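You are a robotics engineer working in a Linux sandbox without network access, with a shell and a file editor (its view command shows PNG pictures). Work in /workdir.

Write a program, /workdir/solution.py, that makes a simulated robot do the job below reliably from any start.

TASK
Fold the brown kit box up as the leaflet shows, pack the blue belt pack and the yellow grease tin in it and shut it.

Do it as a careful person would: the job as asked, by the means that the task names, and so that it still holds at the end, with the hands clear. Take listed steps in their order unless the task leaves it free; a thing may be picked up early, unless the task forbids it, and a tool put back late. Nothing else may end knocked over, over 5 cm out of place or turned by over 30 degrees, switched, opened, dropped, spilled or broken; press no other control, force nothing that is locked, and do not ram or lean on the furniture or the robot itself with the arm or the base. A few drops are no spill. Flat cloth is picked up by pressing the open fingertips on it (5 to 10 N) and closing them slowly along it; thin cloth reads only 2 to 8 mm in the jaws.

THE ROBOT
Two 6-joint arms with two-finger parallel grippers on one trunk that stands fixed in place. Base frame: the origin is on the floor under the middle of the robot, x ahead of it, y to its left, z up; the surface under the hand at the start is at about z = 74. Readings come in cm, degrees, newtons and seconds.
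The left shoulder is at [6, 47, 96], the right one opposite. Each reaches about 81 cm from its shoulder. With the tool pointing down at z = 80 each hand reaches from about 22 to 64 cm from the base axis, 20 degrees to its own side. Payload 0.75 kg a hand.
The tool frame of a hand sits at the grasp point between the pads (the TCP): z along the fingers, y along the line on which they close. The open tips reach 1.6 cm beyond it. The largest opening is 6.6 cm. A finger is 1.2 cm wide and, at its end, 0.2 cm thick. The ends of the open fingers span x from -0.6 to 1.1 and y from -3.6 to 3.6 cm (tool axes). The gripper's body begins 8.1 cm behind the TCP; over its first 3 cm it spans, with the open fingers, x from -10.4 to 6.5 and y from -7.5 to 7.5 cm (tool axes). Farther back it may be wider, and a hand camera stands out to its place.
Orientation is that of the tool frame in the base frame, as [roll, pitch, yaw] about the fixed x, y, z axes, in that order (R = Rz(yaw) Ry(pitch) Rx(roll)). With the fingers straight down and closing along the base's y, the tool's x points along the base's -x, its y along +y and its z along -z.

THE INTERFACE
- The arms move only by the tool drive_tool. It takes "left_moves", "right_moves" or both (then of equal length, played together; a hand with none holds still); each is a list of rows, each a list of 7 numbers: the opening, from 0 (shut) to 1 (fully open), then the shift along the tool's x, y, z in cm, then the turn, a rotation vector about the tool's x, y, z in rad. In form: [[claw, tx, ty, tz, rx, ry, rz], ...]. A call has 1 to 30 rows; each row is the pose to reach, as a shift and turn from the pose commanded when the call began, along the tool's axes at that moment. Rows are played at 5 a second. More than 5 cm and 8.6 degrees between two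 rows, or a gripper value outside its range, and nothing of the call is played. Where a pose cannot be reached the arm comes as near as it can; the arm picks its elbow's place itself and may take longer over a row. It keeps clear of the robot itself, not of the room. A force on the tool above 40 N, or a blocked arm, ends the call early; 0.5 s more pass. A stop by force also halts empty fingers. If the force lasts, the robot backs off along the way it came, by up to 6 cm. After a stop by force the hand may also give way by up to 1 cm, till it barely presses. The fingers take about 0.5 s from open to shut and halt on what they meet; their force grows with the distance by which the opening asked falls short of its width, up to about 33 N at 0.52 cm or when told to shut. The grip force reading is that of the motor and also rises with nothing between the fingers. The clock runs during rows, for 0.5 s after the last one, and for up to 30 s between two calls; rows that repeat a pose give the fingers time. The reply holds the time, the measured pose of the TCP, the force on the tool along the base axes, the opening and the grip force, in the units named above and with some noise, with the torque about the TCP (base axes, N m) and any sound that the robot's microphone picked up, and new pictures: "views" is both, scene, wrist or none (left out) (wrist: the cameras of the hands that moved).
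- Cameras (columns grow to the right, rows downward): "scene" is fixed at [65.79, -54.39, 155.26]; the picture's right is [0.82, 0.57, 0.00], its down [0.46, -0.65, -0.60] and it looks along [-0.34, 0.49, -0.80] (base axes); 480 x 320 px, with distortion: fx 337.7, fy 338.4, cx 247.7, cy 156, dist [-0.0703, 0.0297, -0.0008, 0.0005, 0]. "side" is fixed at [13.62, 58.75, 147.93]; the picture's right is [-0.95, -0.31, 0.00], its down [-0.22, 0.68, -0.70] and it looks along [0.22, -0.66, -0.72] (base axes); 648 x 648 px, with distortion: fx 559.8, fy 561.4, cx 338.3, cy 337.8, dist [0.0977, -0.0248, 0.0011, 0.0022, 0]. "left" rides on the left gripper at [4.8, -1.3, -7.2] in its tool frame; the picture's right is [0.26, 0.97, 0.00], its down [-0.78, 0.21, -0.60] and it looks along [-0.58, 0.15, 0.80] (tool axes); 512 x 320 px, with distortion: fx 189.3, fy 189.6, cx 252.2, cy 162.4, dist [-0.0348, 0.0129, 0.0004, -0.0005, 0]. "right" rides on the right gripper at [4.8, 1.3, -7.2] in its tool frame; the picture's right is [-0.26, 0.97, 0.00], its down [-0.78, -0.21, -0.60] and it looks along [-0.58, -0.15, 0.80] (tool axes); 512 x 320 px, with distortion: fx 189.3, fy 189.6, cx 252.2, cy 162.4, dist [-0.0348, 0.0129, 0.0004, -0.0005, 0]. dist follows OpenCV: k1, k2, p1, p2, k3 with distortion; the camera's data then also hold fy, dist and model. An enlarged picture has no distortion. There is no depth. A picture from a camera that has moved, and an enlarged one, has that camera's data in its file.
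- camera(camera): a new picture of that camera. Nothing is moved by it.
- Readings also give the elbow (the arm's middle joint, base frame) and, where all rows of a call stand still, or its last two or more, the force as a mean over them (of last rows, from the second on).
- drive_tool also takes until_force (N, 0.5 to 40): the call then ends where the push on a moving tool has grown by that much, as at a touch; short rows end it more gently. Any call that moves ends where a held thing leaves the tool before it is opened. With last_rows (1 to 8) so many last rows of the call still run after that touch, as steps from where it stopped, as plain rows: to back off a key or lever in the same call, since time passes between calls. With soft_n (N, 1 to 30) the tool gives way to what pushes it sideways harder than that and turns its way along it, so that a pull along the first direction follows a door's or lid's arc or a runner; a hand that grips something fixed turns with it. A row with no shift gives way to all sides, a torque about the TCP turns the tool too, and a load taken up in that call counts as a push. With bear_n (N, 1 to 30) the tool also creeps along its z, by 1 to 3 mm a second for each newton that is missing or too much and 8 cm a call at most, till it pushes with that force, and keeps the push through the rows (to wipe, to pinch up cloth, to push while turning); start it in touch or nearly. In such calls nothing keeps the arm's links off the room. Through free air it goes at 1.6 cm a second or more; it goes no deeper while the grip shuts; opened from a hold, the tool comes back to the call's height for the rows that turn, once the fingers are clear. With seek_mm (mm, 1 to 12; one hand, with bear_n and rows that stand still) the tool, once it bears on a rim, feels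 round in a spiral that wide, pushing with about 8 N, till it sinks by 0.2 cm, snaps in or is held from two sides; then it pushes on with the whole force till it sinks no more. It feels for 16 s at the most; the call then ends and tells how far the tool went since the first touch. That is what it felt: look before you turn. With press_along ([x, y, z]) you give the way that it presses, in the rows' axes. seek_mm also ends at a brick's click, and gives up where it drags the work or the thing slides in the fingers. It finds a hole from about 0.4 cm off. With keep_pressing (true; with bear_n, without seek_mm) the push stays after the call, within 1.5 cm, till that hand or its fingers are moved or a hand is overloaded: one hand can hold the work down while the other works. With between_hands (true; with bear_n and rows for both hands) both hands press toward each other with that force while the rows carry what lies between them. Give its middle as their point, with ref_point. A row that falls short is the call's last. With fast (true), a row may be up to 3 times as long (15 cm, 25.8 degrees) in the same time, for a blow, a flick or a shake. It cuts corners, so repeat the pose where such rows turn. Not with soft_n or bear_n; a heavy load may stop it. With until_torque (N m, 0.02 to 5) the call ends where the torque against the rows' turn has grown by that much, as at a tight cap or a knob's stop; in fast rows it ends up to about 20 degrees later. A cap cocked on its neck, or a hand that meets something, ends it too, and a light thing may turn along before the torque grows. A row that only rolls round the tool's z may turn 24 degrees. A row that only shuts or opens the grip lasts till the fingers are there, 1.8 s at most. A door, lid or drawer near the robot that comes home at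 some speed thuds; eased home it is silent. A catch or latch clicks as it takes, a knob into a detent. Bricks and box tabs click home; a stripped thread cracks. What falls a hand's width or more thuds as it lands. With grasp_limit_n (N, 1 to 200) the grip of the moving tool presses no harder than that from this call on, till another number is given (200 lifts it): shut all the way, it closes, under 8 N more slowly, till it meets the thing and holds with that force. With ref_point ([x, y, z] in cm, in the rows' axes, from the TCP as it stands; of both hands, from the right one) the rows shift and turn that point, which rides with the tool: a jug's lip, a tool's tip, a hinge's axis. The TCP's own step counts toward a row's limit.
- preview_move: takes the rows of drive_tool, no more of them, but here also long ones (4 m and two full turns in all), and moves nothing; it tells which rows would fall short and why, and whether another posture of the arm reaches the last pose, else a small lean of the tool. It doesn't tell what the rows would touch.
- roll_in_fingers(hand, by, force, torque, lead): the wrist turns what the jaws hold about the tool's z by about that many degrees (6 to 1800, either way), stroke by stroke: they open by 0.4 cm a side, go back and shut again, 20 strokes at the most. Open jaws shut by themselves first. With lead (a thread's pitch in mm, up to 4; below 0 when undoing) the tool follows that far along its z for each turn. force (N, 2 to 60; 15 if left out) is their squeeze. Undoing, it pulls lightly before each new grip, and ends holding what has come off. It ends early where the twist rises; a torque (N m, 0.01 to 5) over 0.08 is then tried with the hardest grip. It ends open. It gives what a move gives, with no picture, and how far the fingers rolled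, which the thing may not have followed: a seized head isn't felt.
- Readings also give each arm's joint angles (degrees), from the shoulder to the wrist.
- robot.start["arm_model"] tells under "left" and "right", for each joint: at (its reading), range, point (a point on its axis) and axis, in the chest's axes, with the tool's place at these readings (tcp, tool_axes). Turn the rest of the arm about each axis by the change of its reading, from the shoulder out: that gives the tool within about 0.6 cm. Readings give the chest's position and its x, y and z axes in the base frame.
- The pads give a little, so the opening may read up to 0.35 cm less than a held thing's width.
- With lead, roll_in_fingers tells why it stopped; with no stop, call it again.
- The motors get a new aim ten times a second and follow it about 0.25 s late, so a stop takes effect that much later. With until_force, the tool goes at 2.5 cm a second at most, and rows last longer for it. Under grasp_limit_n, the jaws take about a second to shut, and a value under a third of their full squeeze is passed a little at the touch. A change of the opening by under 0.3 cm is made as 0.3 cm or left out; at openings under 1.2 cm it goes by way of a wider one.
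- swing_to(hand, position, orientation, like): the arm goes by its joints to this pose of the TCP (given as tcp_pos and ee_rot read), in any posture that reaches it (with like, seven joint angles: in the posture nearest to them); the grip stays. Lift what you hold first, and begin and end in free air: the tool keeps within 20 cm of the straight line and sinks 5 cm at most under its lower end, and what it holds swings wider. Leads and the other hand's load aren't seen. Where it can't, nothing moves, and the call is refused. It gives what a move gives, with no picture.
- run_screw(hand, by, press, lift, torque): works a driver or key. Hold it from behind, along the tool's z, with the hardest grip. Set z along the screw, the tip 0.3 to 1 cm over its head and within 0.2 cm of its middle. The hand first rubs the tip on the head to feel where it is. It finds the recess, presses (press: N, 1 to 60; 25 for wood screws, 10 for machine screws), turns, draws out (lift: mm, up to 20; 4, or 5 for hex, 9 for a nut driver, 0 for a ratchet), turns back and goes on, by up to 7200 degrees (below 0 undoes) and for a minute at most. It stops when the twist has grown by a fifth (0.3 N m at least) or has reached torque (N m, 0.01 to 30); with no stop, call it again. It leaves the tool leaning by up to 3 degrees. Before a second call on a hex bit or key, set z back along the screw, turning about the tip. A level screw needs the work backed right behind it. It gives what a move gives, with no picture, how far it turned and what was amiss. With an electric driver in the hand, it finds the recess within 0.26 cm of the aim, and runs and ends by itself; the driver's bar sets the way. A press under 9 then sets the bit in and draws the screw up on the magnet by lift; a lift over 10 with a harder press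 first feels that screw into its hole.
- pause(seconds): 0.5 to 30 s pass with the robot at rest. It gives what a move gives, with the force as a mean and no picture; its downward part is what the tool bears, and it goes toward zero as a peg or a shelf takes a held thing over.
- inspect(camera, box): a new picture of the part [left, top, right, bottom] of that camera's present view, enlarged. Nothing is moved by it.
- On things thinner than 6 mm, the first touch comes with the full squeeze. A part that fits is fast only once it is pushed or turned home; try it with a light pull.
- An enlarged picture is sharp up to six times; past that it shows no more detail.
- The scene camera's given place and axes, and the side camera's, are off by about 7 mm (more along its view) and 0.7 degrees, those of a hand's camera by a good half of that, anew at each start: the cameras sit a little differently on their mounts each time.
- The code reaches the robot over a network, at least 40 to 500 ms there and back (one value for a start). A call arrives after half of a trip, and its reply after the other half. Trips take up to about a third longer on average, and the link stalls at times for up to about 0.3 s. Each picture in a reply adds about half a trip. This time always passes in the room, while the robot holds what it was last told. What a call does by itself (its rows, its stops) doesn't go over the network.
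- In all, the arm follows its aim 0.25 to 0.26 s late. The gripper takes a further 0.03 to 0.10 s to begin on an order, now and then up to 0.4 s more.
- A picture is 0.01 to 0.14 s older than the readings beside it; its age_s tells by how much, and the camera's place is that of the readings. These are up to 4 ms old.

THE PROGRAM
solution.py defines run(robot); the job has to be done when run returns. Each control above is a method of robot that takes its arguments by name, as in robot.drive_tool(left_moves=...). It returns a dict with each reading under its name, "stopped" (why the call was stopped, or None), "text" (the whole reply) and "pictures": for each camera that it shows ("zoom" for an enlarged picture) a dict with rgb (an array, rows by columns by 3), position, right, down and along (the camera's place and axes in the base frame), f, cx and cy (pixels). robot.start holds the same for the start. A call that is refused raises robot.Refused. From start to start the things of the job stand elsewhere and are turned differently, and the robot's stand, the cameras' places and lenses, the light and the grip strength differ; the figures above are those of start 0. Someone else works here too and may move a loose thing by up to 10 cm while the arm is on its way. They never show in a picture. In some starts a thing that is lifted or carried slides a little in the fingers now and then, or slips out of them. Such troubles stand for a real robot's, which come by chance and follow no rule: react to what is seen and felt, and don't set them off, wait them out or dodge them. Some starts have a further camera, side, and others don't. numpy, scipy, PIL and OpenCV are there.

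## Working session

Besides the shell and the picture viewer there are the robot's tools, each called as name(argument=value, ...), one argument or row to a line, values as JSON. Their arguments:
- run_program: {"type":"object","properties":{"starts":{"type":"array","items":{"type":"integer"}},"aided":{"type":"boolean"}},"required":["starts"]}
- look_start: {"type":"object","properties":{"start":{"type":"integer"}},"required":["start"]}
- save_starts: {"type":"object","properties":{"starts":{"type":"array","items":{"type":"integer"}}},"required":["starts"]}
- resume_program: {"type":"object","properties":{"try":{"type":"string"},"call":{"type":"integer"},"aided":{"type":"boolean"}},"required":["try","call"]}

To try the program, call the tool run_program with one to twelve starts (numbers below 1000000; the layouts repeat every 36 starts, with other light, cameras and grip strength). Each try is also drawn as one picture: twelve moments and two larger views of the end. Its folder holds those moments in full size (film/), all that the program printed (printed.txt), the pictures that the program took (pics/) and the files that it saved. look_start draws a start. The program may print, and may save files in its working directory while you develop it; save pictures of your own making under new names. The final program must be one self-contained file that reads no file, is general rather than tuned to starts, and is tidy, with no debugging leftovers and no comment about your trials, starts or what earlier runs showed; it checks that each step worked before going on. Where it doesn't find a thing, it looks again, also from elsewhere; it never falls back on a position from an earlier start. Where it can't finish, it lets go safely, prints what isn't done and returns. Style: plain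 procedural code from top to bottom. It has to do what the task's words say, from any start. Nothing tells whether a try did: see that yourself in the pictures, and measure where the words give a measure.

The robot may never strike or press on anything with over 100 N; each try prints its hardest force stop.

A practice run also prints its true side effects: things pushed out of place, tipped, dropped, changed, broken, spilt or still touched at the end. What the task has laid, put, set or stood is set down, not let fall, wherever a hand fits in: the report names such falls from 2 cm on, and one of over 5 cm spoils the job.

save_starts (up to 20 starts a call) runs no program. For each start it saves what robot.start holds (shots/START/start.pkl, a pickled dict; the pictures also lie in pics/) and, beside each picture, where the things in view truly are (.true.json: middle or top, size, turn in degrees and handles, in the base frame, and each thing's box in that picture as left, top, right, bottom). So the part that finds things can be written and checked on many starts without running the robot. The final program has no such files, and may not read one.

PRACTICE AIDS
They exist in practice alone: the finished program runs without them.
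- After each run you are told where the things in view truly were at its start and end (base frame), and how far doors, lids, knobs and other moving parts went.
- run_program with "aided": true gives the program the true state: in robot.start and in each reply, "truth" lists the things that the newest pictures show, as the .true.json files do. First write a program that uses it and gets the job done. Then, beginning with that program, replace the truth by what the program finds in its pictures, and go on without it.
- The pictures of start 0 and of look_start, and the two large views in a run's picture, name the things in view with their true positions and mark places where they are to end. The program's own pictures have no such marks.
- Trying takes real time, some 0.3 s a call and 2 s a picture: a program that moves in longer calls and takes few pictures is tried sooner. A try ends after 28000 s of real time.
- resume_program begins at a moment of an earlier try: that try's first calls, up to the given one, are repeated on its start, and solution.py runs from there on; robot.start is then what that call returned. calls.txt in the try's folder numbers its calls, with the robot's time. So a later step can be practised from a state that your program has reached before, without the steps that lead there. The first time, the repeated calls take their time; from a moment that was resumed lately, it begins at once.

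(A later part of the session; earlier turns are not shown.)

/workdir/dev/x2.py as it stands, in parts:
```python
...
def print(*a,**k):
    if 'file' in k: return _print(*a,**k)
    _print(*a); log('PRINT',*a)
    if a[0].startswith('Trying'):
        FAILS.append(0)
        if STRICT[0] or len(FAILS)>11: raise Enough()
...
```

```bash
cd /workdir; cat src/i_fold.py
```

```text
# ---------------------------------------------------------------- raising walls, wings and the flap

PRISE_FORCE, PRESS_FORCE = 12, 30
SKEWS = (0, 12, -12, 24, -24, 36, -36, 46, -46)
# For each kind of panel: how far it is bent, with what force at the most, and the angle at which it then rests.
FOLDS = {"side": (170, 22, 90), "wing": (172, 15, 92), "flap": (136, 9, 75), "top": (120, 0, 0)}


def along_edge(out, skew, side, lean):
    """Axes for a hand whose fingers close across an edge, with the finger on one side outermost:
    tilted along the edge by skew, and outward by lean."""
    skew, lean = np.radians([skew, lean])
    down = -np.sin(lean) * out - np.cos(lean) * UP
    return frame(np.cos(skew) * down + np.sin(skew) * vec(-out[1], out[0], 0),
                 side * (np.cos(lean) * out - np.sin(lean) * UP))


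def spoke(out, angle):
    return out * np.cos(np.radians(angle)) + UP * np.sin(np.radians(angle))


def hinge(name):
    """The foot of a crease's middle, the way out from it, and how far out the edge lies that it is lifted by."""
    panel = PANELS["inner" if name == "top" else name]
    return panel.pivot * (1, 1, 0), panel.out, ((panel.outline - panel.pivot[:2]) @ panel.out[:2]).max()


def prise_stops(name, shift, R, side):
    """The outer finger comes down on the table and slides against a flat panel's edge."""
    root, out, width = hinge(name)
    root = root + shift * PANELS[name].axis + UP * tip_drop(R)
    return [stop(root + out * (width + 0.8) + 0.3 * UP, R, 1, side, bends={}),
            stop(root + out * (width + 0.8), R, 1, side, -2.5 * UP),
            stop(root + out * width, R, 1, side, -6 * out - 2 * UP),
            stop(root + width * spoke(out, 20), R, 1, side, -PRISE_FORCE * out, {name: 20}),
            stop(root + width * spoke(out, 60), R, 1, side, bends={name: 60})]


def crease_stops(name, shift, R, side):
    """The outer finger gets under a lifted panel and turns it well past upright, since card springs back."""
    def at(radius, angle, rise, push=(0, 0, 0), bends=None):
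        return stop(root + radius * spoke(out, angle) + UP * rise, R, 1, side, push, bends)

    (root, out, width), most = hinge(name), FOLDS[kind(name)][0]
    root = root + shift * PANELS[name].axis + UP * tip_drop(R)
    stops = [at(width + 0.9, 0, 0.35, bends={name: 20})]
    stops += [at(width, a, -1.4, -3 * out, {name: a} if a == 90 else None) for a in range(20, 91, 14)]
    stops += [at(width - 1.4, a, 0.4 * np.sin(np.radians(a - 90)), a / 30 * spoke(out, a + 90),
                 {name: a} if a == most else None)
              for a in np.linspace(90, most, 6)[1:]]
    return stops + [at(width, most - 25, 0.6), at(width, min(115, most - 25), 2.2, bends={name: 90})]


def panel_job(name, state):
    out = PANELS[name].out
    shifts = -out[0] * vec(1, 3) if name in WINGS else (0, -3, 3)
    leans = ((7, 10), (7, 0), (14, 10), (14, 22))  # for prising, and for creasing
    ways = [(abs(skew) / 90 + abs(shift) / 15 + (lean > 7) * 0.15 + (second != 10) * 0.2,
             prise_stops(name, shift, along_edge(out, skew, side, lean), side)
             + crease_stops(name, shift, along_edge(out, skew, side, second), side))
            for shift, skew, side, (lean, second) in product(shifts, SKEWS, (1, -1), leans)]
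    job = make_job(name, ways, holds_on(LID_PLACES if "lid" in chain(name) else FLOOR_PLACES), state)
    job.helps[0][0].push += PRISE_FORCE * out  # the hand that holds will push back as well
    return job


def prise_once(hand, name, stops, top, force):
    """Press a fingertip against a panel's edge and lift it by friction; tell how high it got."""
    (_, out, width), R, side, holder = hinge(name), stops[0].R, stops[0].side, OTHER[hand]

    def at(angle, facing, lift):
        press = force * np.interp(facing, (45, 75), (1, 0.3))
        return stop(root + width * spoke(out, angle), R, 1, side,
                    lift * spoke(out, facing + 90) - press * spoke(out, 0.9 * facing))

    play({hand: line(hand, [in_world(s) for s in stops[:2]], 0.5)}, rest=0)
    play({hand: line(hand, [in_world(stops[2])], 0.5), holder: bearing(holder, 3 * out)})
    start, held = tip_at(hand, side) - width * out, tip_at(holder)
    root, angle = start, 0
    arc = [at(0, 0, -1)] + [at(a, a, a / 4) for a in (4, 8, 12)]
    for _ in range(9):
        counter = 0.75 * force * out * np.cos(np.radians(angle))
        play({hand: line(hand, [in_world(s) for s in arc], 0.6), holder: bearing(holder, counter)}, rest=0)
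        here, root = tip_at(hand, side), start + out * np.clip((tip_at(holder) - held) @ out, -2, 0)
        along, high = (here - root) @ out, here[2] - root[2]
        if np.hypot(along, high) < width - 1:
            break
        angle = np.degrees(np.arctan2(high, along))
        if angle > top - 4:
            break
        arc = [at(min(angle + ahead, top), angle + 0.7 * ahead, 3.5) for ahead in (5, 10, 15)]
    clear = stops[0].tip + 0.2 * out + UP * (high + 0.3)
    back = [in_world(stop(p, R, 1, side)) for p in (here + 0.3 * (clear - here), clear)]
    play({hand: line(hand, back), holder: bearing(holder)}, rest=0)
    return angle


def prise(plan, top):
    """Bring the hand to a panel's edge, and lift that if it lies flat; tell whether there is room under it."""
    lifted = sum(now.angles[name] for name in chain("inner" if plan.job.name == "top" else plan.job.name)) > 14
    approach(plan.hand, plan.stops[5 * lifted], 1.2)
    return lifted or any(prise_once(plan.hand, plan.job.name, plan.stops, top, PRISE_FORCE + more) > 0.55 * top
                         for more in (1, 4, 5))


def push_home(hand, s, most, near=0.3):
    """Push harder the way that a stop pushes, up to some force, till the finger has got near that stop."""
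    arm, along = now.arm[hand], unit(s.push)
    while (s.tip - tip_at(hand, s.side)) @ along > near and length(arm.push) < most:
        play({hand: [step(arm.q, arm.grip, arm.push + 3 * way(*along))]}, rest=1)


def raise_panel(plan):
    """Lift a panel, crease it, and see how it stands."""
    hand, name = plan.hand, plan.job.name
    _, force, resting = FOLDS[kind(name)]
    if prise(plan, 56):
        follow(hand, plan.stops[5:-2], 0.7)
        push_home(hand, plan.stops[-3], force)
        follow(hand, plan.stops[-2:], rest=0)
        now.angles.update({name: resting, **ears_of(name, -38)})
    look_at_box(name)


# ---------------------------------------------------------------- turning the ears in

def ear_stops(name, first, side):
    """Take an ear between the pads and turn it round its crease. As card springs back, the hand then comes down
    astride the ear and the side wall, and squeezes the one against the other."""
    def radial(angle):
        return vec(-s * np.sin(np.radians(angle)), end * np.cos(np.radians(angle)), 0)

    def pinch(angle, width, rise=0, push=0, bends=None):
        heading = np.clip(angle, 10, 105)
        across = radial(heading + 90)
        tip = root + 3.9 * radial(angle) + 0.6 * radial(heading) + UP * rise
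        return stop(tip, frame(-UP, -side * across), width / OPENING, 0, push * across, bends)

    def astride(angle, rise=0, push=0, bends=None):
        tip = root + 3.8 * radial(angle) - 0.9 * radial(angle + 90) + (0.3 * s, 0, rise)
        width = np.interp(angle, (100, 120, 135), (11, 9.7, 9.4)) - s * tip[0]
        return stop(tip, square, width / OPENING, -side, push * radial(angle + 90), bends)

    _, s, end = name
    root, square = vec(9.15 * s, 7.32 * end, 2.9), frame(-UP, vec(side * s, 0, 0))
    stops = [pinch(first, 5.5, 3.5, bends={}), pinch(first, 5.5, bends={name: first}), pinch(max(first, 10), 0)]
    stops += [pinch(max(a, first), 0, 0, 1.5, {name: a} if a in (50, 115) else None) for a in (25, 50, 75, 100, 115)]
    stops += [pinch(90, 0), pinch(68, 0), pinch(68, 2), pinch(68, 2, 3.5, bends={name: 68}),
              astride(40, 3.5), astride(40)]
    stops += [astride(a, 0, (a - 60) / 20) for a in (70, 90, 105, 120, 135, 150)]
    squeeze = stop(root + (-0.7 * s, -3.5 * end, 0), square, 0, bends={name: 160, ("side", s): 90})
    return stops + [squeeze, astride(135), astride(110), astride(80), astride(80, 3.5, bends={name: 90})]


def ear_job(name, state):
    return make_job(name, [(0, ear_stops(name, state[name], side)) for side in (1, -1)], holds_on(FLOOR_PLACES), state)


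def turn_ear(plan):
    """Turn an ear in; unless the pads feel it both at first and at last, see where it is."""
    hand, name, stops = plan.hand, plan.job.name, plan.stops
    approach(hand, stops[0], 0.1)
    follow(hand, stops[:3], rest=3)
    felt = jaws(hand) > 0.08
    if felt:
        follow(hand, stops[3:20], rest=0)
        follow(hand, stops[20:21], rest=6, squeeze=8)
        felt = 0.6 < jaws(hand) < 2.8
        follow(hand, stops[21:], rest=0)
    else:
        follow(hand, stops[1::-1], rest=0)
    now.angles[name] = 90 if felt else 50
    look_at_box(None if felt else name)


# ---------------------------------------------------------------- the front wall and its roll

def lift_stops(R):
    """Pinch the upright inner wall, and carry it round the front wall's crease and part of the way back."""
    def at(angle, width, push=0, rise=0, bend=None):
        tip = vec(0, -7.66, 3.9 + rise + tip_drop(R)) + 5.3 * spoke(-BACK, angle)
        return stop(tip, R, width / OPENING, 0, push * spoke(-BACK, angle + 90), bend and rolled(angle, bend))

    return ([at(0, 0, bend=90)] + [at(a, 0, 3) for a in (15, 30, 45, 60, 75)]
            + [at(90, 0, 4, bend=5), at(72, 0), at(55, 0), at(55, 2), at(55, 2, rise=3.5, bend=40)])


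def lift_job(name, state):
    ways = [(abs(skew) / 90 + (lean > 7) * 0.15,
             prise_stops(name, 0, along_edge(-BACK, skew, side, lean), side)
             + crease_stops(name, 0, along_edge(-BACK, skew, side, 5), side)[:-2]
             + lift_stops(along_edge(-BACK, skew, side, 0)))
            for skew, side, lean in product(SKEWS, (1, -1), (7, 14))]
    return make_job(name, ways, holds_on(FLOOR_PLACES), {**state, "front": 0})


def lift_front(plan):
    """Raise the front wall by its inner wall, so that it stays up enough for fingers to get under it."""
    hand, lifting = plan.hand, plan.stops[-11:]
    if prise(plan, 72):
        follow(hand, plan.stops[5:-11] + lifting[:1], 0.7, rest=3)
        now.angles.update(rolled(0, 60))
        if jaws(hand) > 0.08:
            follow(hand, lifting[1:], 0.7, rest=0)
            now.angles.update(rolled(40, 42))
        else:
            follow(hand, [stop(lifting[0].tip + UP * rise, lifting[0].R, 0.3) for rise in (0, 4)], rest=0)
    look_at_box("front")


def roll_stops(state, x, skew, side):
    """The inner finger bends the inner wall over, the outer one pushes the front wall upright, and only then is
    the inner wall rolled down behind the ears. In the end the double wall is loosely between the pads."""
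    def at(y, z, width, lean=0, push=(0, 0), bends=None):
        R = along_edge(-BACK, skew, side, lean)
        return stop((x, y, z + tip_drop(R)), R, width / OPENING, -side, (0, *push), bends)

    def on_wall(front, bend, width=6, off=0, bends=None):
        normal = spoke(-BACK, front + bend + 90)
        tip = vec(0, -7.66, 0) + 5.9 * spoke(-BACK, front) + 3 * spoke(-BACK, front + bend) - (0.15 + off) * normal
        return at(*tip[1:], width, 30, (0, 0) if off else 1.5 * normal[1:], bends)

    front, bend = (state["front"], state["top"] + state["inner"]) if state["front"] > 10 else (40, 40)
    stops = [on_wall(front, bend, off=1.8, bends=rolled(front, bend))]
    stops += [on_wall(*angles) for angles in np.linspace((front, bend), (62, 102), 4)[:3]] + [on_wall(62, 102, 4.2)]
    stops += [at(-6, 6.5, 4.2, 30, (1.5, -1.5)), at(-4.45, 6.5, 4.2, 30, (5, -1.5), rolled(90, 80))]
    stops += [at(-4.5, 6.3, 4.2, 28, (1, -1.5)), at(-4.35, 5.2, 4, 18, (0.5, -2)), at(-4.5, 4.2, 3.7, 8, (0, -2.5)),
              at(-4.9, 3.1, 3.3, 2, (-1, -2)), at(-5.4, 2.2, 2.9, 0, (-1.5, -1.5)), at(-5.3, 0.8, 3, push=(0, -2))]
    return stops + [at(-6.3, 0.7, 1.6, push=(-1, -2)), at(-6.95, 0.7, 0.75, push=(0, -1), bends=rolled(90, 180)),
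                    at(-6.3, 0.8, 2.2), at(-6.3, 7, 2.2, bends=rolled(90, 180))]


def roll_job(name, state):
    """While one hand holds the rolled wall, the other presses on its top. Its fingertips lie across the wall,
    level or lower inside, so that they bear on the inner wall; with more skew they would dig into the card."""
    ways = [(abs(skew) / 60 + abs(x) / 20, roll_stops(state, x, skew, side))
            for x, skew, side in product((0, 4, -4), SKEWS[:5], (1, -1))]
    job = make_job(name, ways, holds_on(FLOOR_PLACES), state)
    presses = [(abs(skew) / 150 + (lean / 60) ** 2,
                [stop((x, -6.95, 5.7 + tip_drop(R)), R, 0, 0, -PRESS_FORCE * UP, {})])
               for x, skew, side, lean in product((-7, -4, 0, 4, 7), SKEWS[:7], (1, -1), (-4, -14, -26, -38))
               for R in [along_edge(-BACK, skew, side, lean) @ rot_z(np.pi / 2)]]
    shut = {**state, **rolled(90, 180)}
    cards = raised(card_points(shut)), raised(card_points(shut, ["front", *SIDES]))
    job.helps.append((bundle(presses, [cards]), [2, 3]))
    return job


def bear(hand, s, force, rest, limit=35):
    """Press down at a stop with some force, or with less if the reading would pass a limit."""
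    most = length(now.arm[hand].push) + limit - length(now.reading[hand + "_force"])
    follow(hand, [stop(s.tip, s.R, 0, 0, -min(force, most) * UP)], 0.5, rest=rest)


def land_on_wall(hand, press, y):
    s = stop((press.tip[0], y, press.tip[2]), press.R, 0)
    follow(hand, [stop(s.tip + 1.2 * UP, s.R, 0)], 0.5, rest=0)
    bear(hand, s, 6, 1)
    return s


def leave_wall(hand, s):
    follow(hand, [stop(s.tip + rise * (UP - s.R[:, 2]), s.R, 0) for rise in (0.15, 1.6)], 0.6)


def seat_wall(hand, press, outer_face):
    """The tabs click before the inner wall is right down, so press it down at two more places across its top."""
    for inward in (0.7, 0.4):
        s = land_on_wall(hand, press, outer_face + inward)
        for limit in (21, 31):
            if tip_at(hand)[2] > s.tip[2] - 0.85:
                bear(hand, s, 45, 2, limit)
        leave_wall(hand, s)


def press_tabs(hand, stops, press):
    """Press on the rolled wall's top with the other hand, here and there across it and ever harder, while the jaws
    hold it loosely, till the tabs click. The press stays on till the first hand has left."""
    presser = OTHER[hand]
    let_go(presser)
    approach(presser, press)
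    outer_face = tip_at(hand, -stops[0].side)[1]
    for inward in (0.7, 0.4, 1.0, 0.15, 1.3):
        s = land_on_wall(presser, press, outer_face + inward)
        for force, width in ((20, 1.0), (27, 1.0), (31, 0.6), (31, 1.05), (35, 0.6), (35, 1.05)):
            if now.clicks < 2 and tip_at(presser)[2] > s.tip[2] - 0.85:
                play({hand: [step(now.arm[hand].q, width / OPENING)]}, rest=2)
                bear(presser, s, force, 2)
        if now.clicks >= 2:
            bear(presser, s, 15, 0)
            outer_face = tip_at(hand, -stops[0].side)[1]
            follow(hand, stops[1:], rest=0)
            bear(presser, s, 32, 2)
            leave_wall(presser, s)
            return seat_wall(presser, press, outer_face)
        leave_wall(presser, s)


def roll_in(plan):
    """Push the front wall up till it is felt to meet the sides, roll the inner wall in and have it pressed home."""
    hand, side = plan.hand, plan.stops[0].side
    approach(hand, plan.stops[0], 0.1)
    follow(hand, plan.stops[:7], 0.7, rest=2)
    aside = np.clip(tip_at(hand, -side)[1] + 7.8, -0.7, 0.7) * BACK
    stops = [stop(s.tip + aside, s.R, s.grip, side, s.push) for s in plan.stops[7:]]
    follow(hand, stops[:2], 0.7)
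    for s in stops[2:6]:
        follow(hand, [s], 0.7)
        if tip_at(hand, side)[2] > s.tip[2] + 2:
            break
        push_home(hand, s, 10, 0.8)
    else:
        follow(hand, stops[6:8], 0.7, rest=3)
        now.angles.update(rolled(90, 180))
        press_tabs(hand, stops[7:], plan.helps[1][0])
    if now.clicks < 2:  # the inner wall springs back, and would hook a finger that went straight up
        x, _, z = tip_at(hand, side)
        way_out = ((-4.5, z), (-2.5, max(z, 2)), (-2, 6), (-4, 12))
        follow(hand, [stop((x, y, z), stops[5].R, 1 if y > -4.2 else 0.6, side) for y, z in way_out], rest=0)
        now.angles.update(rolled(50, 90))


def lock_front(plan):
    """The front wall is locked once both tabs have clicked home, whatever else happens."""
    now.clicks = 0
    try:
        roll_in(plan)
    finally:
        if now.clicks >= 2:
            now.locked = [name for name in PANELS if kind(name) in ("front", "top", "inner", "side")]
            now.locked += [("ear", s, -1) for s in (1, -1)]
            now.angles.update(dict.fromkeys(now.locked, 90))
    look_at_box(None if now.locked else "front")
```

View /workdir/runs/125_start36012/film.png

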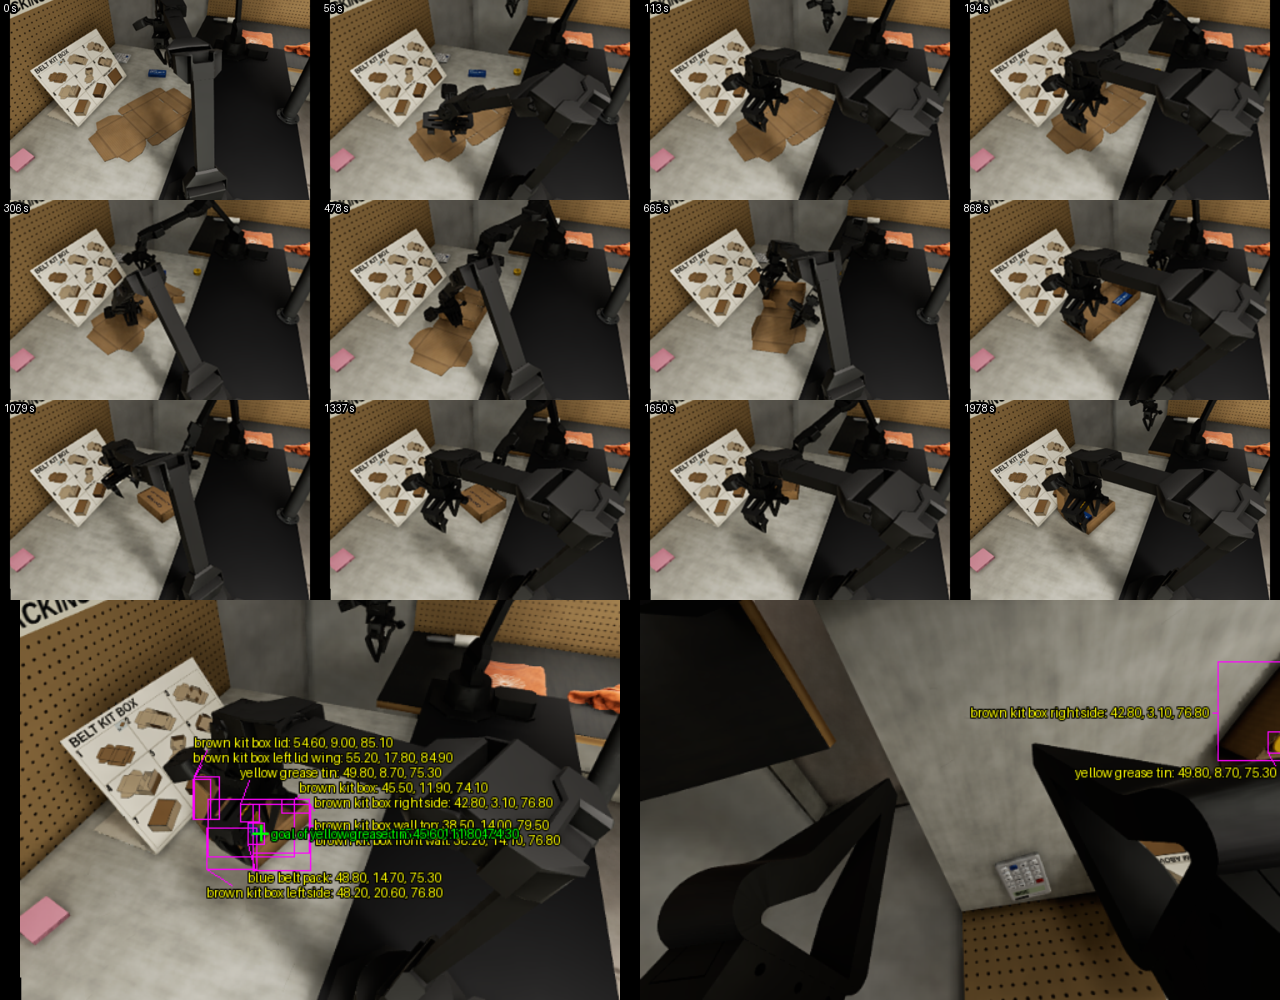

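```bash
cd /workdir; awk 'NR>=280 && NR<=620' runs/125_start36012/calls.txt | tr '\n' ';' | sed 's/  */ /g' | cut -c1-200; head -5 runs/125_start36012/calls.txt; cat src/l_run.py
```

```text
280 717.9 s drive_tool;281 719.8 s drive_tool;282 721.5 s drive_tool;283 722.7 s drive_tool;284 724.6 s drive_tool;285 725.9 s drive_tool;286 727.3 s drive_tool;287 728.8 s drive_tool;288 730.5 s driv
1 0.8 s swing_to
2 1.7 s swing_to
3 4.4 s drive_tool
4 5.9 s drive_tool
5 7.8 s drive_tool
# ---------------------------------------------------------------- the whole job

# For each kind of work: how it is planned, how it is done, and the angle that it leaves.
WORK = {"side": (panel_job, raise_panel, 88), "ear": (ear_job, turn_ear, 90), "top": (lift_job, lift_front, 42),
        "front": (roll_job, lock_front, 90), "wing": (panel_job, raise_panel, 90),
        "flap": (panel_job, raise_panel, 75), "lid": (lid_job, shut_lid, 90),
        **dict.fromkeys(SIZES, (pack_job, pack, 0))}
LEAST = {"side": 85, "ear": 62, "top": 24, "wing": 84, "flap": 62}  # the least angles at which creases have to rest


def jobs_for(names, later=()):
    """Jobs as the card is now, and later ones as it will be by then."""
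    jobs = [WORK[kind(name)][0](name, now.angles) for name in names]
    state = {**now.angles, **{name: WORK[kind(name)][2] for name in names}}
    for name in later:
        jobs.append(WORK[kind(name)][0](name, state))
        state[name] = WORK[kind(name)][2]
    return jobs


def make_room(names, later):
    """Slide the box to where the work is easier. If it stays hard, set loose things aside or turn the box round."""
    def hard():
        return not best.goals or best.plan.cost > EASY + 0.5

    jobs = jobs_for(names, later)
    jobs, later = jobs[:len(names)], jobs[len(names):]
    if names[0] in SIZES and not any(len(index) for index, _, _ in jobs[0].picks.rated.values()):
        return draw_free(jobs[0].thing)
    best = best_slide(jobs, later, now.things, np.inf)
    if hard() and now.things and names[0] not in SIZES:
        cleared = best_slide(jobs, later, [], best.cost - 2.5)
        if cleared.goals:
            swept = cleared.plan.swept.reshape(-1, 3)
            needed = np.vstack([*along_slide(card_points(), cleared.goals), swept[swept[:, 2] < TABLE + 6]])
            barring = [thing for thing in now.things if thing_gap(thing, needed).min() < 3]
            if all([set_aside(thing, needed) for thing in barring]):
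                best = cleared
    if hard():
        turned = best_slide(jobs, later, now.things, best.cost, roundabout_slide)
        best = turned if turned.goals else best
    for goal in best.goals:
        if slide_is_clear(rim_points(), [goal], now.things):
            slide_box(goal)


def next_plan(names, later=()):
    """A plan for the easiest of some jobs; the box is moved first if none of them is easy where it is."""
    for limit in (EASY, 1.7 * EASY, 3 * EASY, np.inf):
        plan = min((choose(job, now.box, now.things, limit) for job in jobs_for(names)), key=lambda plan: plan.cost)
        if plan.hand:
            return plan
        if np.isfinite(limit):
            make_room(names, later)
    raise Trouble("there is no room to work on the %s" % kind(names[0]))


def still_open(names):
    """Which of some jobs still want doing; the front wall has to be lifted before it can be locked."""
    if names == ["front"]:
        return [] if now.locked else ["top"] if now.angles["front"] < LEAST["top"] else names
    if names == ["lid"]:
        return [] if now.shut else now.angles["back"] < 8 and still_open(WINGS) or names
    if names[0] in SIZES:
        return [thing.name for thing in now.things if thing.name in names]
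    return [name for name in names if now.angles[name] < LEAST[kind(name)]]


def work_on(names, later=()):
    """Do some jobs, the easiest first, each till it is seen or felt to be done."""
    name, troubled, now.failed = names[0], False, []
    for _ in range(len(names) + 8):
        try:
            if troubled:
                for hand in HANDS:
                    loosen(hand)
                look_at_box(name if name in PANELS else None)
            troubled, left = False, still_open(names)
            if not left:
                return
            plan = next_plan(left, [crease for crease in later if crease not in left])
            name = plan.job.name
            now.failed.append(plan)
            if not plan.helps or take_hold(plan):
                WORK[kind(name)][1](plan)
        except Trouble as trouble:
            print("Trying again, since", trouble)
            troubled = True
    if troubled or still_open(names):
        raise Trouble("the work on the %s keeps going wrong" % kind(name))


def run(robot):
    now.robot, now.reading = robot, robot.start
    now.arm = {hand: SimpleNamespace(offset=np.zeros(6), grip=1, hold=None, load=0) for hand in HANDS}
    now.angles = dict.fromkeys(PANELS, 0.0)
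    now.box, now.leaflet, now.things, now.packed = np.zeros(3), None, [], []
    now.locked, now.clicks, now.shut, now.failed = [], 0, False, []
    for hand in HANDS:
        note_camera(hand, robot.start["pictures"][hand])
        take_over(hand)
    steps = [("finding the blank and the things", survey),
             ("raising the sides", work_on, SIDES, EARS + ["top"]),
             ("turning the ears in", work_on, EARS, ["top", "front"]),
             ("raising and locking the front wall", work_on, ["front"], ["front"]),
             ("raising the lid's wings and flap", work_on, WINGS + ["flap"]),
             *(("packing the " + name, work_on, [name], ["lid"]) for name in SIZES),
             ("shutting the lid", work_on, ["lid"])]
    try:
        while steps:
            steps[0][1](*steps[0][2:])
            steps.pop(0)
        print("The box is folded, packed and shut.")
    except (Trouble, robot.Refused) as trouble:
        print("Stopped, since %s. Not done: %s." % (trouble, ", ".join(step[0] for step in steps)))
    for hand in HANDS:
        try:
            loosen(hand)
            retire(hand)
        except (Trouble, robot.Refused) as trouble:
            print("The %s hand stays where it is, since %s." % (hand, trouble))
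```

```bash
cd /workdir; R=runs/125_start36012; grep -v drive_tool $R/calls.txt | awk '$2>900' | tr '\n' ';' | sed 's/ s / /g; s/swing_to/sw/g' | cut -c1-3000; python3 - <<'E'
from PIL import Image
R='runs/125_start36012/'
ims=[Image.open(R+'film/'+n) for n in ('08_1079s.png','09_1337s.png','10_1650s.png','11_1978s.png')]
print(ims[0].size)
W=Image.new('RGB',(1280,960))
for i,im in enumerate(ims):
    w,h=im.size
    c=im.crop((int(w*0.25),int(h*0.2),int(w*0.7),int(h*0.75))).resize((640,480),Image.LANCZOS)
    W.paste(c,((i%2)*640,(i//2)*480))
W.save('v/a.png')
E
```

```text
360 917.2 camera;366 936.5 camera;371 954.7 camera;380 983.1 camera;385 997.8 camera;387 1000.3 camera;389 1003.0 camera;395 1026.3 camera;418 1091.9 camera;420 1098.9 camera;424 1113.9 camera;426 1121.0 camera;428 1129.0 camera;432 1147.0 camera;434 1153.9 camera;440 1171.4 camera;448 1192.6 camera;450 1198.9 camera;454 1212.0 camera;456 1218.2 camera;458 1223.7 camera;462 1233.7 camera;464 1239.9 camera;466 1245.3 camera;468 1249.4 camera;474 1261.6 camera;476 1264.2 camera;478 1266.7 camera;480 1269.1 camera;482 1271.6 camera;485 1276.3 camera;487 1278.8 camera;489 1281.4 camera;491 1283.7 camera;493 1286.3 camera;496 1296.2 camera;498 1300.2 camera;500 1305.8 camera;504 1320.3 camera;511 1341.4 camera;513 1345.1 camera;520 1361.6 camera;527 1375.5 camera;529 1378.8 camera;531 1382.4 camera;538 1404.4 camera;540 1407.6 camera;547 1426.3 camera;549 1429.5 camera;556 1449.0 camera;558 1454.3 camera;560 1459.0 camera;567 1480.5 camera;574 1500.2 camera;576 1504.4 camera;582 1522.0 camera;598 1576.8 camera;600 1583.8 camera;602 1588.9 camera;604 1594.8 camera;612 1624.6 camera;614 1628.2 camera;618 1638.1 camera;625 1658.2 camera;627 1663.3 camera;630 1668.6 camera;632 1672.7 camera;634 1676.6 camera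;638 1687.0 camera;640 1691.1 camera;642 1695.1 camera;644 1699.2 camera;650 1710.7 camera;652 1713.2 camera;654 1715.8 camera;656 1718.1 camera;658 1720.7 camera;661 1725.5 camera;663 1728.1 camera;665 1730.6 camera;667 1733.0 camera;669 1735.5 camera;672 1744.8 camera;681 1769.9 camera;689 1794.1 camera;691 1799.1 camera;698 1815.4 camera;700 1820.7 camera;703 1826.8 camera;710 1851.2 camera;717 1868.2 camera;723 1880.4 camera;729 1903.2 camera;731 1908.7 camera;736 1923.8 camera;738 1929.3 camera;741 1940.5 camera;748 1959.5 camera;753 1969.7 camera;
(640, 400)
```

View /workdir/v/a.png

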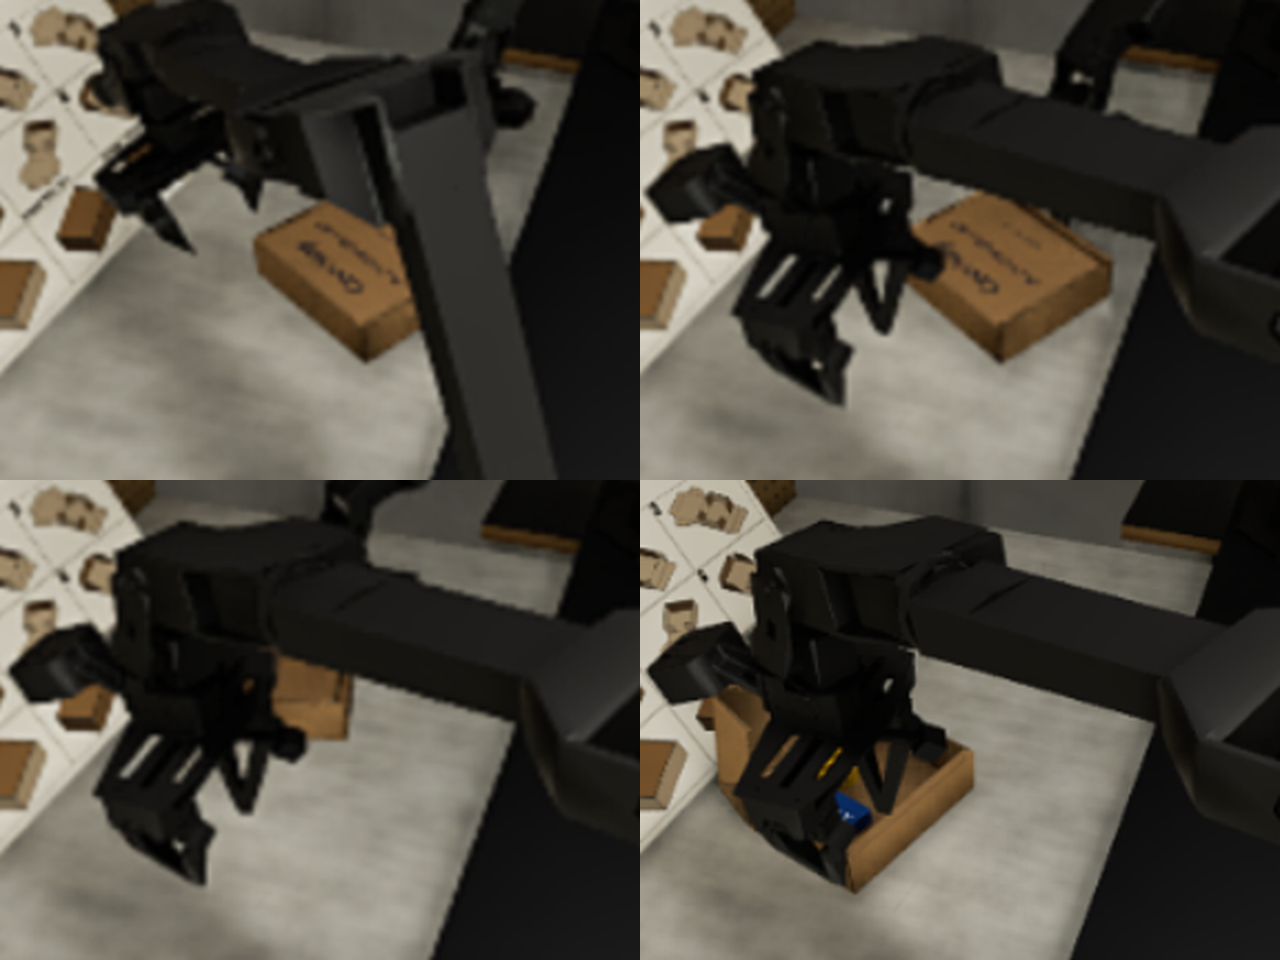

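```bash
cd /workdir; cat src/k_lid.py
```

```text
# ---------------------------------------------------------------- shutting the lid

LIFTED = 13  # from this angle of the back wall on, the fingers fit under the lid
SPRUNG = {"back": 50, "lid": 50}  # how a lid stands that has sprung open again
SWING = ((14, 0), (22, 2), (30, 5), (42, 7), (54, 8), (66, 9), (78, 10),
         (90, 11))  # the back wall's and the lid's creases on the way over
TUCK = ((62, 124), (66, 126), (70, 126), (74, 124), (78, 118))  # the lid's and the flap's creases on the way in
PUSHED_AT = 2.3  # how far from its fold the flap is pushed


def hoist_stops(skew, side, follows):
    """Pinch the flap and lift the flat lid by it till the back wall's crease gives; then let it down again.
    The less the hand's lean follows the lid, the more the flap is bent back."""
    def at(angle, width, rise=0, pull=0, checked=False):
        lean = 15 - follows * angle
        tip = vec(0, 7.65, CARD / 2) + 19.6 * spoke(BACK, angle) + (1.9 + rise) * spoke(BACK, 90 - lean)
        return stop(tip, along_edge(BACK, skew, side, lean), width / OPENING, 0, pull * spoke(BACK, angle),
                    {"back": angle, "flap": 90 - lean - angle} if checked else None)

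    return ([at(0, 5.5, 3.8), at(0, 5.5, checked=True), at(0, 0)]
            + [at(a, 0, 0, 2, a == 75) for a in np.linspace(12, 75, 7)]
            + [at(a, 0) for a in (62, 49, 36, 23)] + [at(20, 3), at(20, 3, 4.5)])


def under_lid(R, back, lid):
    """Shut fingers behind the lid, some way down from the flap's fold. While the lid is flatter than
    the fingers lean, it is their side that carries the fold."""
    A, t = placements({**now.angles, "back": back, "lid": lid})["lid"]
    if back + lid < 63:
        tip = A @ vec(0, 27.36, 0) + t + 0.3 * BACK + 4.2 * turn(vec(np.radians(21), 0, 0)) @ R[:, 2]
    else:
        tip = A @ vec(0, 23.16, -0.25) + t
    bends = {"back": back, "lid": lid} if lid in (8, 10) else None
    return stop(tip, R, 0, 0, lid / 11 * spoke(BACK, back + lid + 90), bends)


def over_hinge(skew, side, lid, force=2.5):
    """Open fingers astride the lid's crease. One stands behind the back wall, since a push on the flap would
    slide the box away; the hand rocks round it, so that the other one lowers the lid."""
    R, corner = along_edge(BACK, skew, side, 93.5 - 0.9 * lid), 0.62 * abs(np.sin(np.radians(skew)))
    tip = vec(0, 7.95, 4.3) + corner * spoke(BACK, lid) - side * OPENING * R[:, 1]
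    return stop(tip, R, 1, -side, -force * spoke(BACK, lid), {"back": 90, "lid": lid} if lid in (50, 78) else None)


def lid_stops(state, skew, side, follows):
    """Once the lid stays up a little, the fingers get under it, swing it over and press it down. If it has sprung
    open again, its wings would catch on the ears, so then it is the back wall that they push."""
    R = along_edge(BACK, skew, side, 48)
    if state["lid"] < 42:
        swing = [under_lid(R, *angles) for angles in SWING if sum(angles) > state["back"] + state["lid"] - 40]
        swing += [stop((0, 7, 9.6), R, 1, -side, -2 * BACK)]
    else:
        swing = [stop((0, 12, 3.4), R, 0), stop((0, 8, 4.9), R, 0, 0, -3 * BACK)]
    return ((hoist_stops(skew, side, follows) if state["back"] < LIFTED else [])
            + [stop(swing[0].tip + 7 * BACK, R, 0, bends={"back": max(20, state["back"])})] + swing
            + [over_hinge(skew, side, lid) for lid in (50, *dict(TUCK))] + [over_hinge(skew, side, 90, 4)])


def on_flap(R, lid, flap, depth, off=0, bends=None):
    """Shut fingers that push on the flap's outer face, or stay off it by so much."""
    A, t = placements({**now.angles, "back": 90, "lid": lid, "flap": flap})["flap"]
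    tip = A @ vec(0, 27.25 + depth, 0) + t - (tip_drop(A.T @ R) + off) * A[:, 2]
    return stop(tip, R, 0, 0, A[:, 2] * max(flap - 70, 0) / 12, bends)


def guide_stops(skew, side, lean):
    """The other hand holds the box by its front wall, with the fingertips across it so that they stay out of its
    seams. Then it goes round the flap's edge, and pushes on the flap's face so that it passes behind that wall."""
    R = along_edge(-BACK, skew, side, lean) @ rot_z(np.pi / 2)
    return ([stop((0, -6.9, 5.6 + tip_drop(R)), R, 0, 0, (0, 4, -15), {})]
            + [stop((0, -7.1, 6.5), R, 0), stop((0, -7.8, 7.2), R, 0), stop((0, -11.5, 7.6), R, 0, bends={})]
            + [stop((0, -12, 15), R, 0, bends={}), on_flap(R, *TUCK[0], PUSHED_AT, bends={})])


def lid_job(name, state):
    ways = [(abs(skew) / 40 + 2 - 3 * follows, lid_stops(state, skew, side, follows))
            for skew, side, follows in product(SKEWS[:5], (1, -1), (0.66, 0.5, 0.35))]
    holds = [(abs(skew) / 60 + (lean < 45) * 0.1, guide_stops(skew, side, lean))
             for skew, side, lean in product(SKEWS[:7], (1, -1), (38, 46))]
    job = make_job(name, ways, holds, state)
    job.helps[0][0].costs = dict.fromkeys(HANDS, vec(*(cost for cost, _ in holds)))  # these fingers are meant to touch
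    return job


def hoist_lid(hand, stops):
    """Lift the flat lid by its flap, if the pads feel that, and see how the lid stands afterwards."""
    approach(hand, stops[0], 0.1)
    follow(hand, stops[:3], rest=3)
    if jaws(hand) > 0.08:
        follow(hand, stops[3:], 1.0, rest=0)
        now.angles["back"] = 20
    else:
        follow(hand, stops[1::-1], rest=0)
    look_at_box("back")


def tuck_flap(hand, lowering, steering):
    """Push the flap in and lower the lid, both hands in step. Each new try pushes at another place.
    The box is held till the lid is so low that its spring can't shoot the box away."""
    guide, R, depth = OTHER[hand], steering[0].R, PUSHED_AT + (0.6, 0, -0.5)[len(now.failed) % 3]
    lid, most = TUCK[0]
    follow(hand, lowering[:2], 0.5)
    now.arm[guide].hold = None
    arc = [on_flap(R, lid, flap, depth, 1.5 * (flap < 25)) for flap in np.linspace(20, most, 8)]
    follow(guide, steering[1:5] + arc, 0.7, rest=0)
    for low, (lid, flap) in zip(lowering[2:], TUCK[1:]):
        push = on_flap(R, lid, flap, min(depth, PUSHED_AT) if lid > 70 else depth)
        play({hand: line(hand, [in_world(low)], 0.15), guide: line(guide, [in_world(push)], 0.4)})
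        push_home(hand, low, 10, 0.25)
    follow(guide, [steering[3]], 0.5)


def shut_lid(plan):
    """Swing the lid over, steer its flap in and press it down, and see whether it stays shut."""
    hand, guide, stops, last = plan.hand, OTHER[plan.hand], plan.stops, plan.stops[-1]
    if now.angles["back"] < LIFTED:
        for name in WINGS:
            look_at_box(name)
        if still_open(WINGS):
            return
        hoist_lid(hand, stops[:16])
        stops = stops[16:]
    if now.angles["back"] < LIFTED or not now.arm[guide].hold:
        return
    approach(hand, stops[0], 0.5)
    follow(hand, stops[:-7], 1.0, rest=0)
    now.angles.update(SPRUNG)
    tuck_flap(hand, stops[-7:-1], plan.helps[0])
    follow(hand, [last], 0.2, rest=2)
    push_home(hand, last, 10, 0.1)
    down, flap, place = tip_at(hand, last.side)[2] < last.tip[2] + 0.6, now.angles["flap"], now.box
    follow(hand, [stop(last.tip + (0, y, z), last.R, 1, last.side) for y, z in ((0.8, 0.8), (2, 6), (12, 12))], 0.7)
    retire(guide)
    retire(hand)
    look_at_box("lid")
    if now.angles["back"] > 82 and now.angles["lid"] <= 84:  # look again, from where a small gap would show
        now.angles["lid"] = 90
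        look_at_box("lid")
    now.shut = down and now.angles["lid"] > 84 and now.angles["back"] > 82 and length((now.box - place) * SPAN) < 6
    now.angles["flap"] = 90 if now.shut else min(flap, now.angles["flap"])
```

```bash
cd /workdir; cat src/f_look.py; python3 - <<'E'
import glob,os
from PIL import Image, ImageDraw
R='runs/125_start36012/'
cams=[l.split() for l in open(R+'calls.txt') if 'camera' in l]
pics=sorted(p for p in glob.glob(R+'pics/*.png') if not os.path.basename(p).startswith('000'))
print(len(cams),len(pics))
sel=[(c,p) for c,p in zip(cams,pics) if 990<float(c[1])<1255]
W=Image.new('RGB',(4*400,250*((len(sel)+3)//4)))
for i,(c,p) in enumerate(sel):
    im=Image.open(p).convert('RGB').resize((400,250)); ImageDraw.Draw(im).text((4,4),c[0]+' '+c[1]+' '+os.path.basename(p),fill=(255,255,0))
    W.paste(im,((i%4)*400,(i//4)*250))
W.save('v/a.png')
E
```

```text
# ---------------------------------------------------------------- choosing where to look from

def attitudes(tilts, spins):
    """The tool's axes for fingers that lean from straight down by some angles, every way round."""
    return np.array([turn(np.radians(tilt) * rot_z(heading)[0]) @ DOWN @ rot_z(spin) for tilt in tilts
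                     for heading in np.linspace(0, 2 * np.pi, 1 + tilt // 3, endpoint=False)
                     for spin in np.linspace(0, 2 * np.pi, spins, endpoint=False)])


VIEWING = attitudes((0, 14, 28), 10)


def vantages(hand, eyes):
    """For each of some places, the postures in free air that put a hand's camera there."""
    card = raised(card_points())
    for eye in eyes:
        q = inverse(hand, eye - VIEWING @ now.arm[hand].camera.at, VIEWING)
        q = q[np.isfinite(joint_cost(q))]
        q = q[free_gap(hand, q, 1, card) > 3] if len(q) else q
        if len(q):
            yield eye, q


def shown(hand, eye, q, points):
    """Which points a hand's camera would show from each of some postures."""
    other = now.arm[OTHER[hand]]
    pixels = project(now.arm[hand].camera.cam, (points - eye) @ camera_pose(hand, q)[1])
    clear = cv2.erode(past_fingers(hand, OPENING), np.ones((15, 15)))
    return sample(clear, pixels, 0) * in_sight(eye, points, balls(OTHER[hand], other.q, other.grip))


def telling_spots(eye, name, angle):
    """The spots on the table that would look different from an eye if a crease had another angle."""
    differing = silhouette(eye, now.angles, 0.7) != silhouette(eye, {**now.angles, name: angle}, 0.7)
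    return np.argwhere(differing.T[..., None]) * 0.7 - (REACH, REACH, 0)


def box_views(hand, name=None):
    """Postures for a look at the box, and how well each would tell its pose and the angle of one crease."""
    R, t = box_axes()
    qs, merits = [np.zeros((0, 6))], [np.zeros(0)]
    for eye, q in vantages(hand, grid(range(-12, 13, 6), range(-14, 29, 7), (25, 33)) @ R.T + t):
        _, _, points, out = outline(in_box(eye), now.angles)
        seen = shown(hand, eye, q, points @ R.T + t)
        pulls = np.c_[out, (points[:, 0] * out[:, 1] - points[:, 1] * out[:, 0]) / 12]
        pulls *= (np.where(points[:, 2] < 1, 25, 12) / length(points - in_box(eye)))[:, None]
        merit = np.log(np.linalg.eigvalsh(np.einsum("vp,pi,pj->vij", seen, pulls, pulls))[:, 0] + 0.1)
        if name:
            angle = now.angles[name]
            areas = [shown(hand, eye, q, telling_spots(in_box(eye), name, other) @ R.T + t).sum(1) / 2
                     for other in ((angle - 15, 0) if angle > 15 else (angle + 20, angle + 60))]
            merit += 1.5 * np.log(0.5 + np.min(areas, 0).clip(0, 15))
        qs.append(q)
        merits.append(merit - 0.5 * joint_cost(q))
    return np.vstack(qs), np.concatenate(merits)


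def thing_views(hand, thing):
    """Postures for a look at a loose thing, the better the closer, and the less the arm has to change."""
    centre = vec(*thing.pose[:2], TABLE + 1)
    ring = centre + grid((-1, 0, 1), (-1, 0, 1), (0,)) * (thing.size / 2 + 1) @ rot_z(thing.pose[2]).T
    qs, merits = [np.zeros((0, 6))], [np.zeros(0)]
    for eye, q in vantages(hand, centre + grid(range(-12, 13, 4), range(-12, 13, 4), (17, 22, 28))):
        awkward = length(eye - centre) / 5 + 0.5 * joint_cost(q) + length(q - now.arm[hand].q)
        qs.append(q)
        merits.append(2 * shown(hand, eye, q, ring).sum(1) - awkward)
    return np.vstack(qs), np.concatenate(merits)


def picture_from(hand, q):
    """A picture from a posture, or from as near to it as the arm gets."""
    try:
        travel(hand, q, 1, rest=3)
    except Trouble as trouble:
        print("Looking from here, since", trouble)
        loosen(hand)
    return shoot(hand)


def pictures_from(views, count):
    """Take pictures from the best of some postures of either hand, each time from somewhere else."""
    views = {hand: (q, merits - 0.25 * length(q - now.arm[hand].q)) for hand, (q, merits) in views.items() if len(q)}
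    for _ in range(count if views else 0):
        hand = max(views, key=lambda h: views[h][1].max())
        q, merits = views[hand]
        card = raised(card_points())
        best = np.argsort(-merits)[:60]
        best = best[free_gap(hand, q[best], 1, card) > 2]
        if len(best):
            yield picture_from(hand, q[best[0]])
        merits -= 3 * np.exp(-length(q - q[best[0]]) / 0.5) if len(best) else 1


# ---------------------------------------------------------------- keeping track of the work

def free_hands():
    return [hand for hand in HANDS if not now.arm[hand].hold]


def read_box(shot, name, margin):
    """Update the box's pose and creases from a picture, if it bears them out. A named crease may be far
    from what is expected, and has to be told by some margin."""
    before, better_by = (now.box, now.angles), margin
    for far in (3, 12):
        now.box, expected = search(shot, now.box, far, [{**now.angles, **shape} for shape in rough_shapes(name)])
        for _ in range(2 if name else 1):
            if name:
                shape, better_by = guess_shape(shot, name, expected)
                now.angles = {**now.angles, **shape}
            loose = [crease for crease, angle in now.angles.items() if angle != 0 and crease not in now.locked]
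            fit = fit_outline(shot, now.box, (1, 1, 0.15, 0.25, 0.25, 3), loose)
            now.box = pose_of(fit)
        if fit.share > 0.7 and fit.count > 35 and better_by >= margin:
            now.angles = {crease: min(angle, 100) for crease, angle in fit.angles.items()}
            for thing in now.things:
                seen = spot_thing(shot, thing.name)
                if seen and length(seen.pose[:2] - thing.pose[:2]) > 2:
                    thing.pose = seen.pose
            return True
        now.box, now.angles = before
    return False


def look_at_box(name=None):
    """See where the box is and how it is folded: from more places if need be, and at last all over the table."""
    for count, margin, lost in ((2, 5, False), (3, 4, False), (4, -np.inf, False), (3, -np.inf, True)):
        if lost:
            find_blank(list(look_round(0)))
        views = {hand: box_views(hand, name) for hand in free_hands()}
        if any(read_box(shot, name, margin) for shot in pictures_from(views, count)):
            return
        for hand in HANDS:
            retire(hand)
    raise Trouble("the box can't be made out")


def look_at_thing(thing, hand):
    """See where a loose thing is: with one hand from close by, or else in a new look round."""
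    def find(shots):
        for shot in shots:
            seen = spot_thing(shot, thing.name)
            if seen:
                thing.pose = seen.pose
                return True
        return False

    for _ in range(2):
        expected = thing.pose
        close = pictures_from({hand: thing_views(hand, thing)}, 3)
        if not (find(close) or find(look_round(0)) or find(look_round(1))):
            raise Trouble("the %s can't be found" % thing.name)
        if length(thing.pose[:2] - expected[:2]) < 3:
            return


# ---------------------------------------------------------------- the first look round

def look_round(attempt):
    """Pictures of the whole table from high over it."""
    for hand in HANDS:
        let_go(hand)
        travel(hand, rest_joints(hand, z=107), 1)
    for hand in HANDS[::-1]:
        s, aside = SIGN[hand], (0, 7, -7)[attempt]
        for x, y, tilt, heading, spin in ((26, 28, 0, 0, 0), (35, 27, 18, 0, -25), (30, 14, 32, 0, 0),
                                          (34, 6, 15, 40, 10), (28, 10, 0, 0, 40)):
            R = turn(np.radians(tilt) * rot_z(np.radians(s * heading - 90))[:, 0]) @ DOWN @ rot_z(np.radians(s * spin))
            yield picture_from(hand, inverse(hand, vec(x + abs(aside) / 2, -s * (y + aside), 109), R))
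        travel(hand, rest_joints(hand, z=107), 1)


def fit_blank(shots, pose, far):
    fits = [fit_outline(shot, search(shot, pose, far, [now.angles])[0] if far else pose, (2, 2, 1.5, 3, 3, 3))
            for shot in shots]
    return [fit for fit in fits if fit.share > 0.75 and fit.count > 45]


def find_blank(shots):
    """Find the blank anywhere in reach, and which of its ends is the lid."""
    middle, turns = vec(38, 5, 0), np.radians(np.arange(0, 360, 5))
    scores = sum(maximum_filter(score, (3, 5, 5), mode=("wrap", "nearest", "nearest")) + 0.2 * score
                 for score in (matches(shot, middle, turns, 26, now.angles) for shot in shots))
    first = best_match(scores, middle, turns)
    second = best_match(scores * (np.cos(middle[2] + turns - first[2]) < -0.9)[:, None, None], middle, turns)
    now.box, fits = max(((pose, fit_blank(shots, pose, 6)) for pose in (first, second)),
                        key=lambda found: sum(fit.count for fit in found[1]))
    return fits


def calibrate(fits):
    """Find the joints' offsets, the cameras' true places and the blank's pose that agree with all pictures."""
    seen = []
    for fit in fits:
        eye, axes = viewpoint(fit.shot)
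        lever = np.eye(6)
        lever[:3, 3:] = np.radians(np.cross((eye - fit.origin) @ fit.axes, np.eye(3)).T)
        spread = np.linalg.inv(fit.information) + lever @ np.diag(np.repeat((0.05, 0.15), 3) ** 2) @ lever.T
        seen.append((fit.shot, (fit.origin - eye) @ axes, axes.T @ fit.axes, np.linalg.inv(np.linalg.cholesky(spread))))
    doubt = np.tile(np.r_[np.radians(np.full(6, 2)), 0.25, 0.25, 0.7, np.radians(np.full(3, 0.4))], 2)

    def misses(x):
        R, t = box_axes(now.box + x[24:])
        errors = dict(zip(HANDS, (x[:24] * doubt).reshape(2, 12)))
        rows = [x[:24]]
        for shot, origin, blank, weight in seen:
            eye, axes = camera_pose(shot.hand, shot.q + errors[shot.hand][:6], errors[shot.hand][6:])
            rows.append(weight @ np.r_[(eye + axes @ origin - t) @ R, np.degrees(rotvec_of(R.T @ axes @ blank))])
        return np.concatenate(rows)

    x = least_squares(misses, least_squares(misses, np.zeros(27)).x, loss="soft_l1", f_scale=2).x
    now.box = now.box + x[24:]
    for hand, error in zip(HANDS, (x[:24] * doubt).reshape(2, 12)):
        arm = now.arm[hand]
        arm.q = arm.q + error[:6] - arm.offset
        arm.offset, arm.camera.error = error[:6], error[6:]


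def close_pictures(hand, taken):
    """Pictures of the blank from postures that differ as much as can be."""
    q, merits = box_views(hand)
    q = q[merits > merits.max() - 1.3] if len(q) else q
    chosen = [shot.q for shot in taken if shot.hand == hand] + [now.arm[hand].q]
    for _ in range(6 if len(q) else 0):
        chosen.append(q[cdist(q * (2, 2, 2, 1, 1.5, 0.7), np.array(chosen) * (2, 2, 2, 1, 1.5, 0.7)).min(1).argmax()])
    left, shots = chosen[-6:], []
    while left:
        shots.append(picture_from(hand, left.pop(np.argmin(length(np.array(left) - now.arm[hand].q)))))
    retire(hand)
    return shots


def survey():
    """Find the blank, the leaflet, the table's edge and the two things, and calibrate the arms on the blank."""
    for attempt in range(3):
        shots = list(look_round(attempt))
        fits = find_blank(shots)
        if {fit.shot.hand for fit in fits} != set(HANDS):
            continue
        calibrate(fits)
        now.leaflet = find_leaflet(shots, 2.5)
        for hand in HANDS:
            shots += close_pictures(hand, shots)
        calibrate(fit_blank(shots, now.box, 3))
        fits = fit_blank(shots, now.box, 0)
        if len(fits) < 12 or max(length(fit.origin - box_axes()[1]) for fit in fits) > 1.5:
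            continue
        calibrate(fits)
        now.leaflet = None
        sightings = [[seen for seen in (spot_thing(shot, name) for shot in shots) if seen] for name in SIZES]
        if all(sightings):
            now.things = [min(seen, key=lambda thing: thing.slant) for seen in sightings]
            now.leaflet = find_leaflet(shots, 0.6)
            now.table = find_table(shots)
            return
    raise Trouble("the blank and the things to pack can't be made out")


153 153
```

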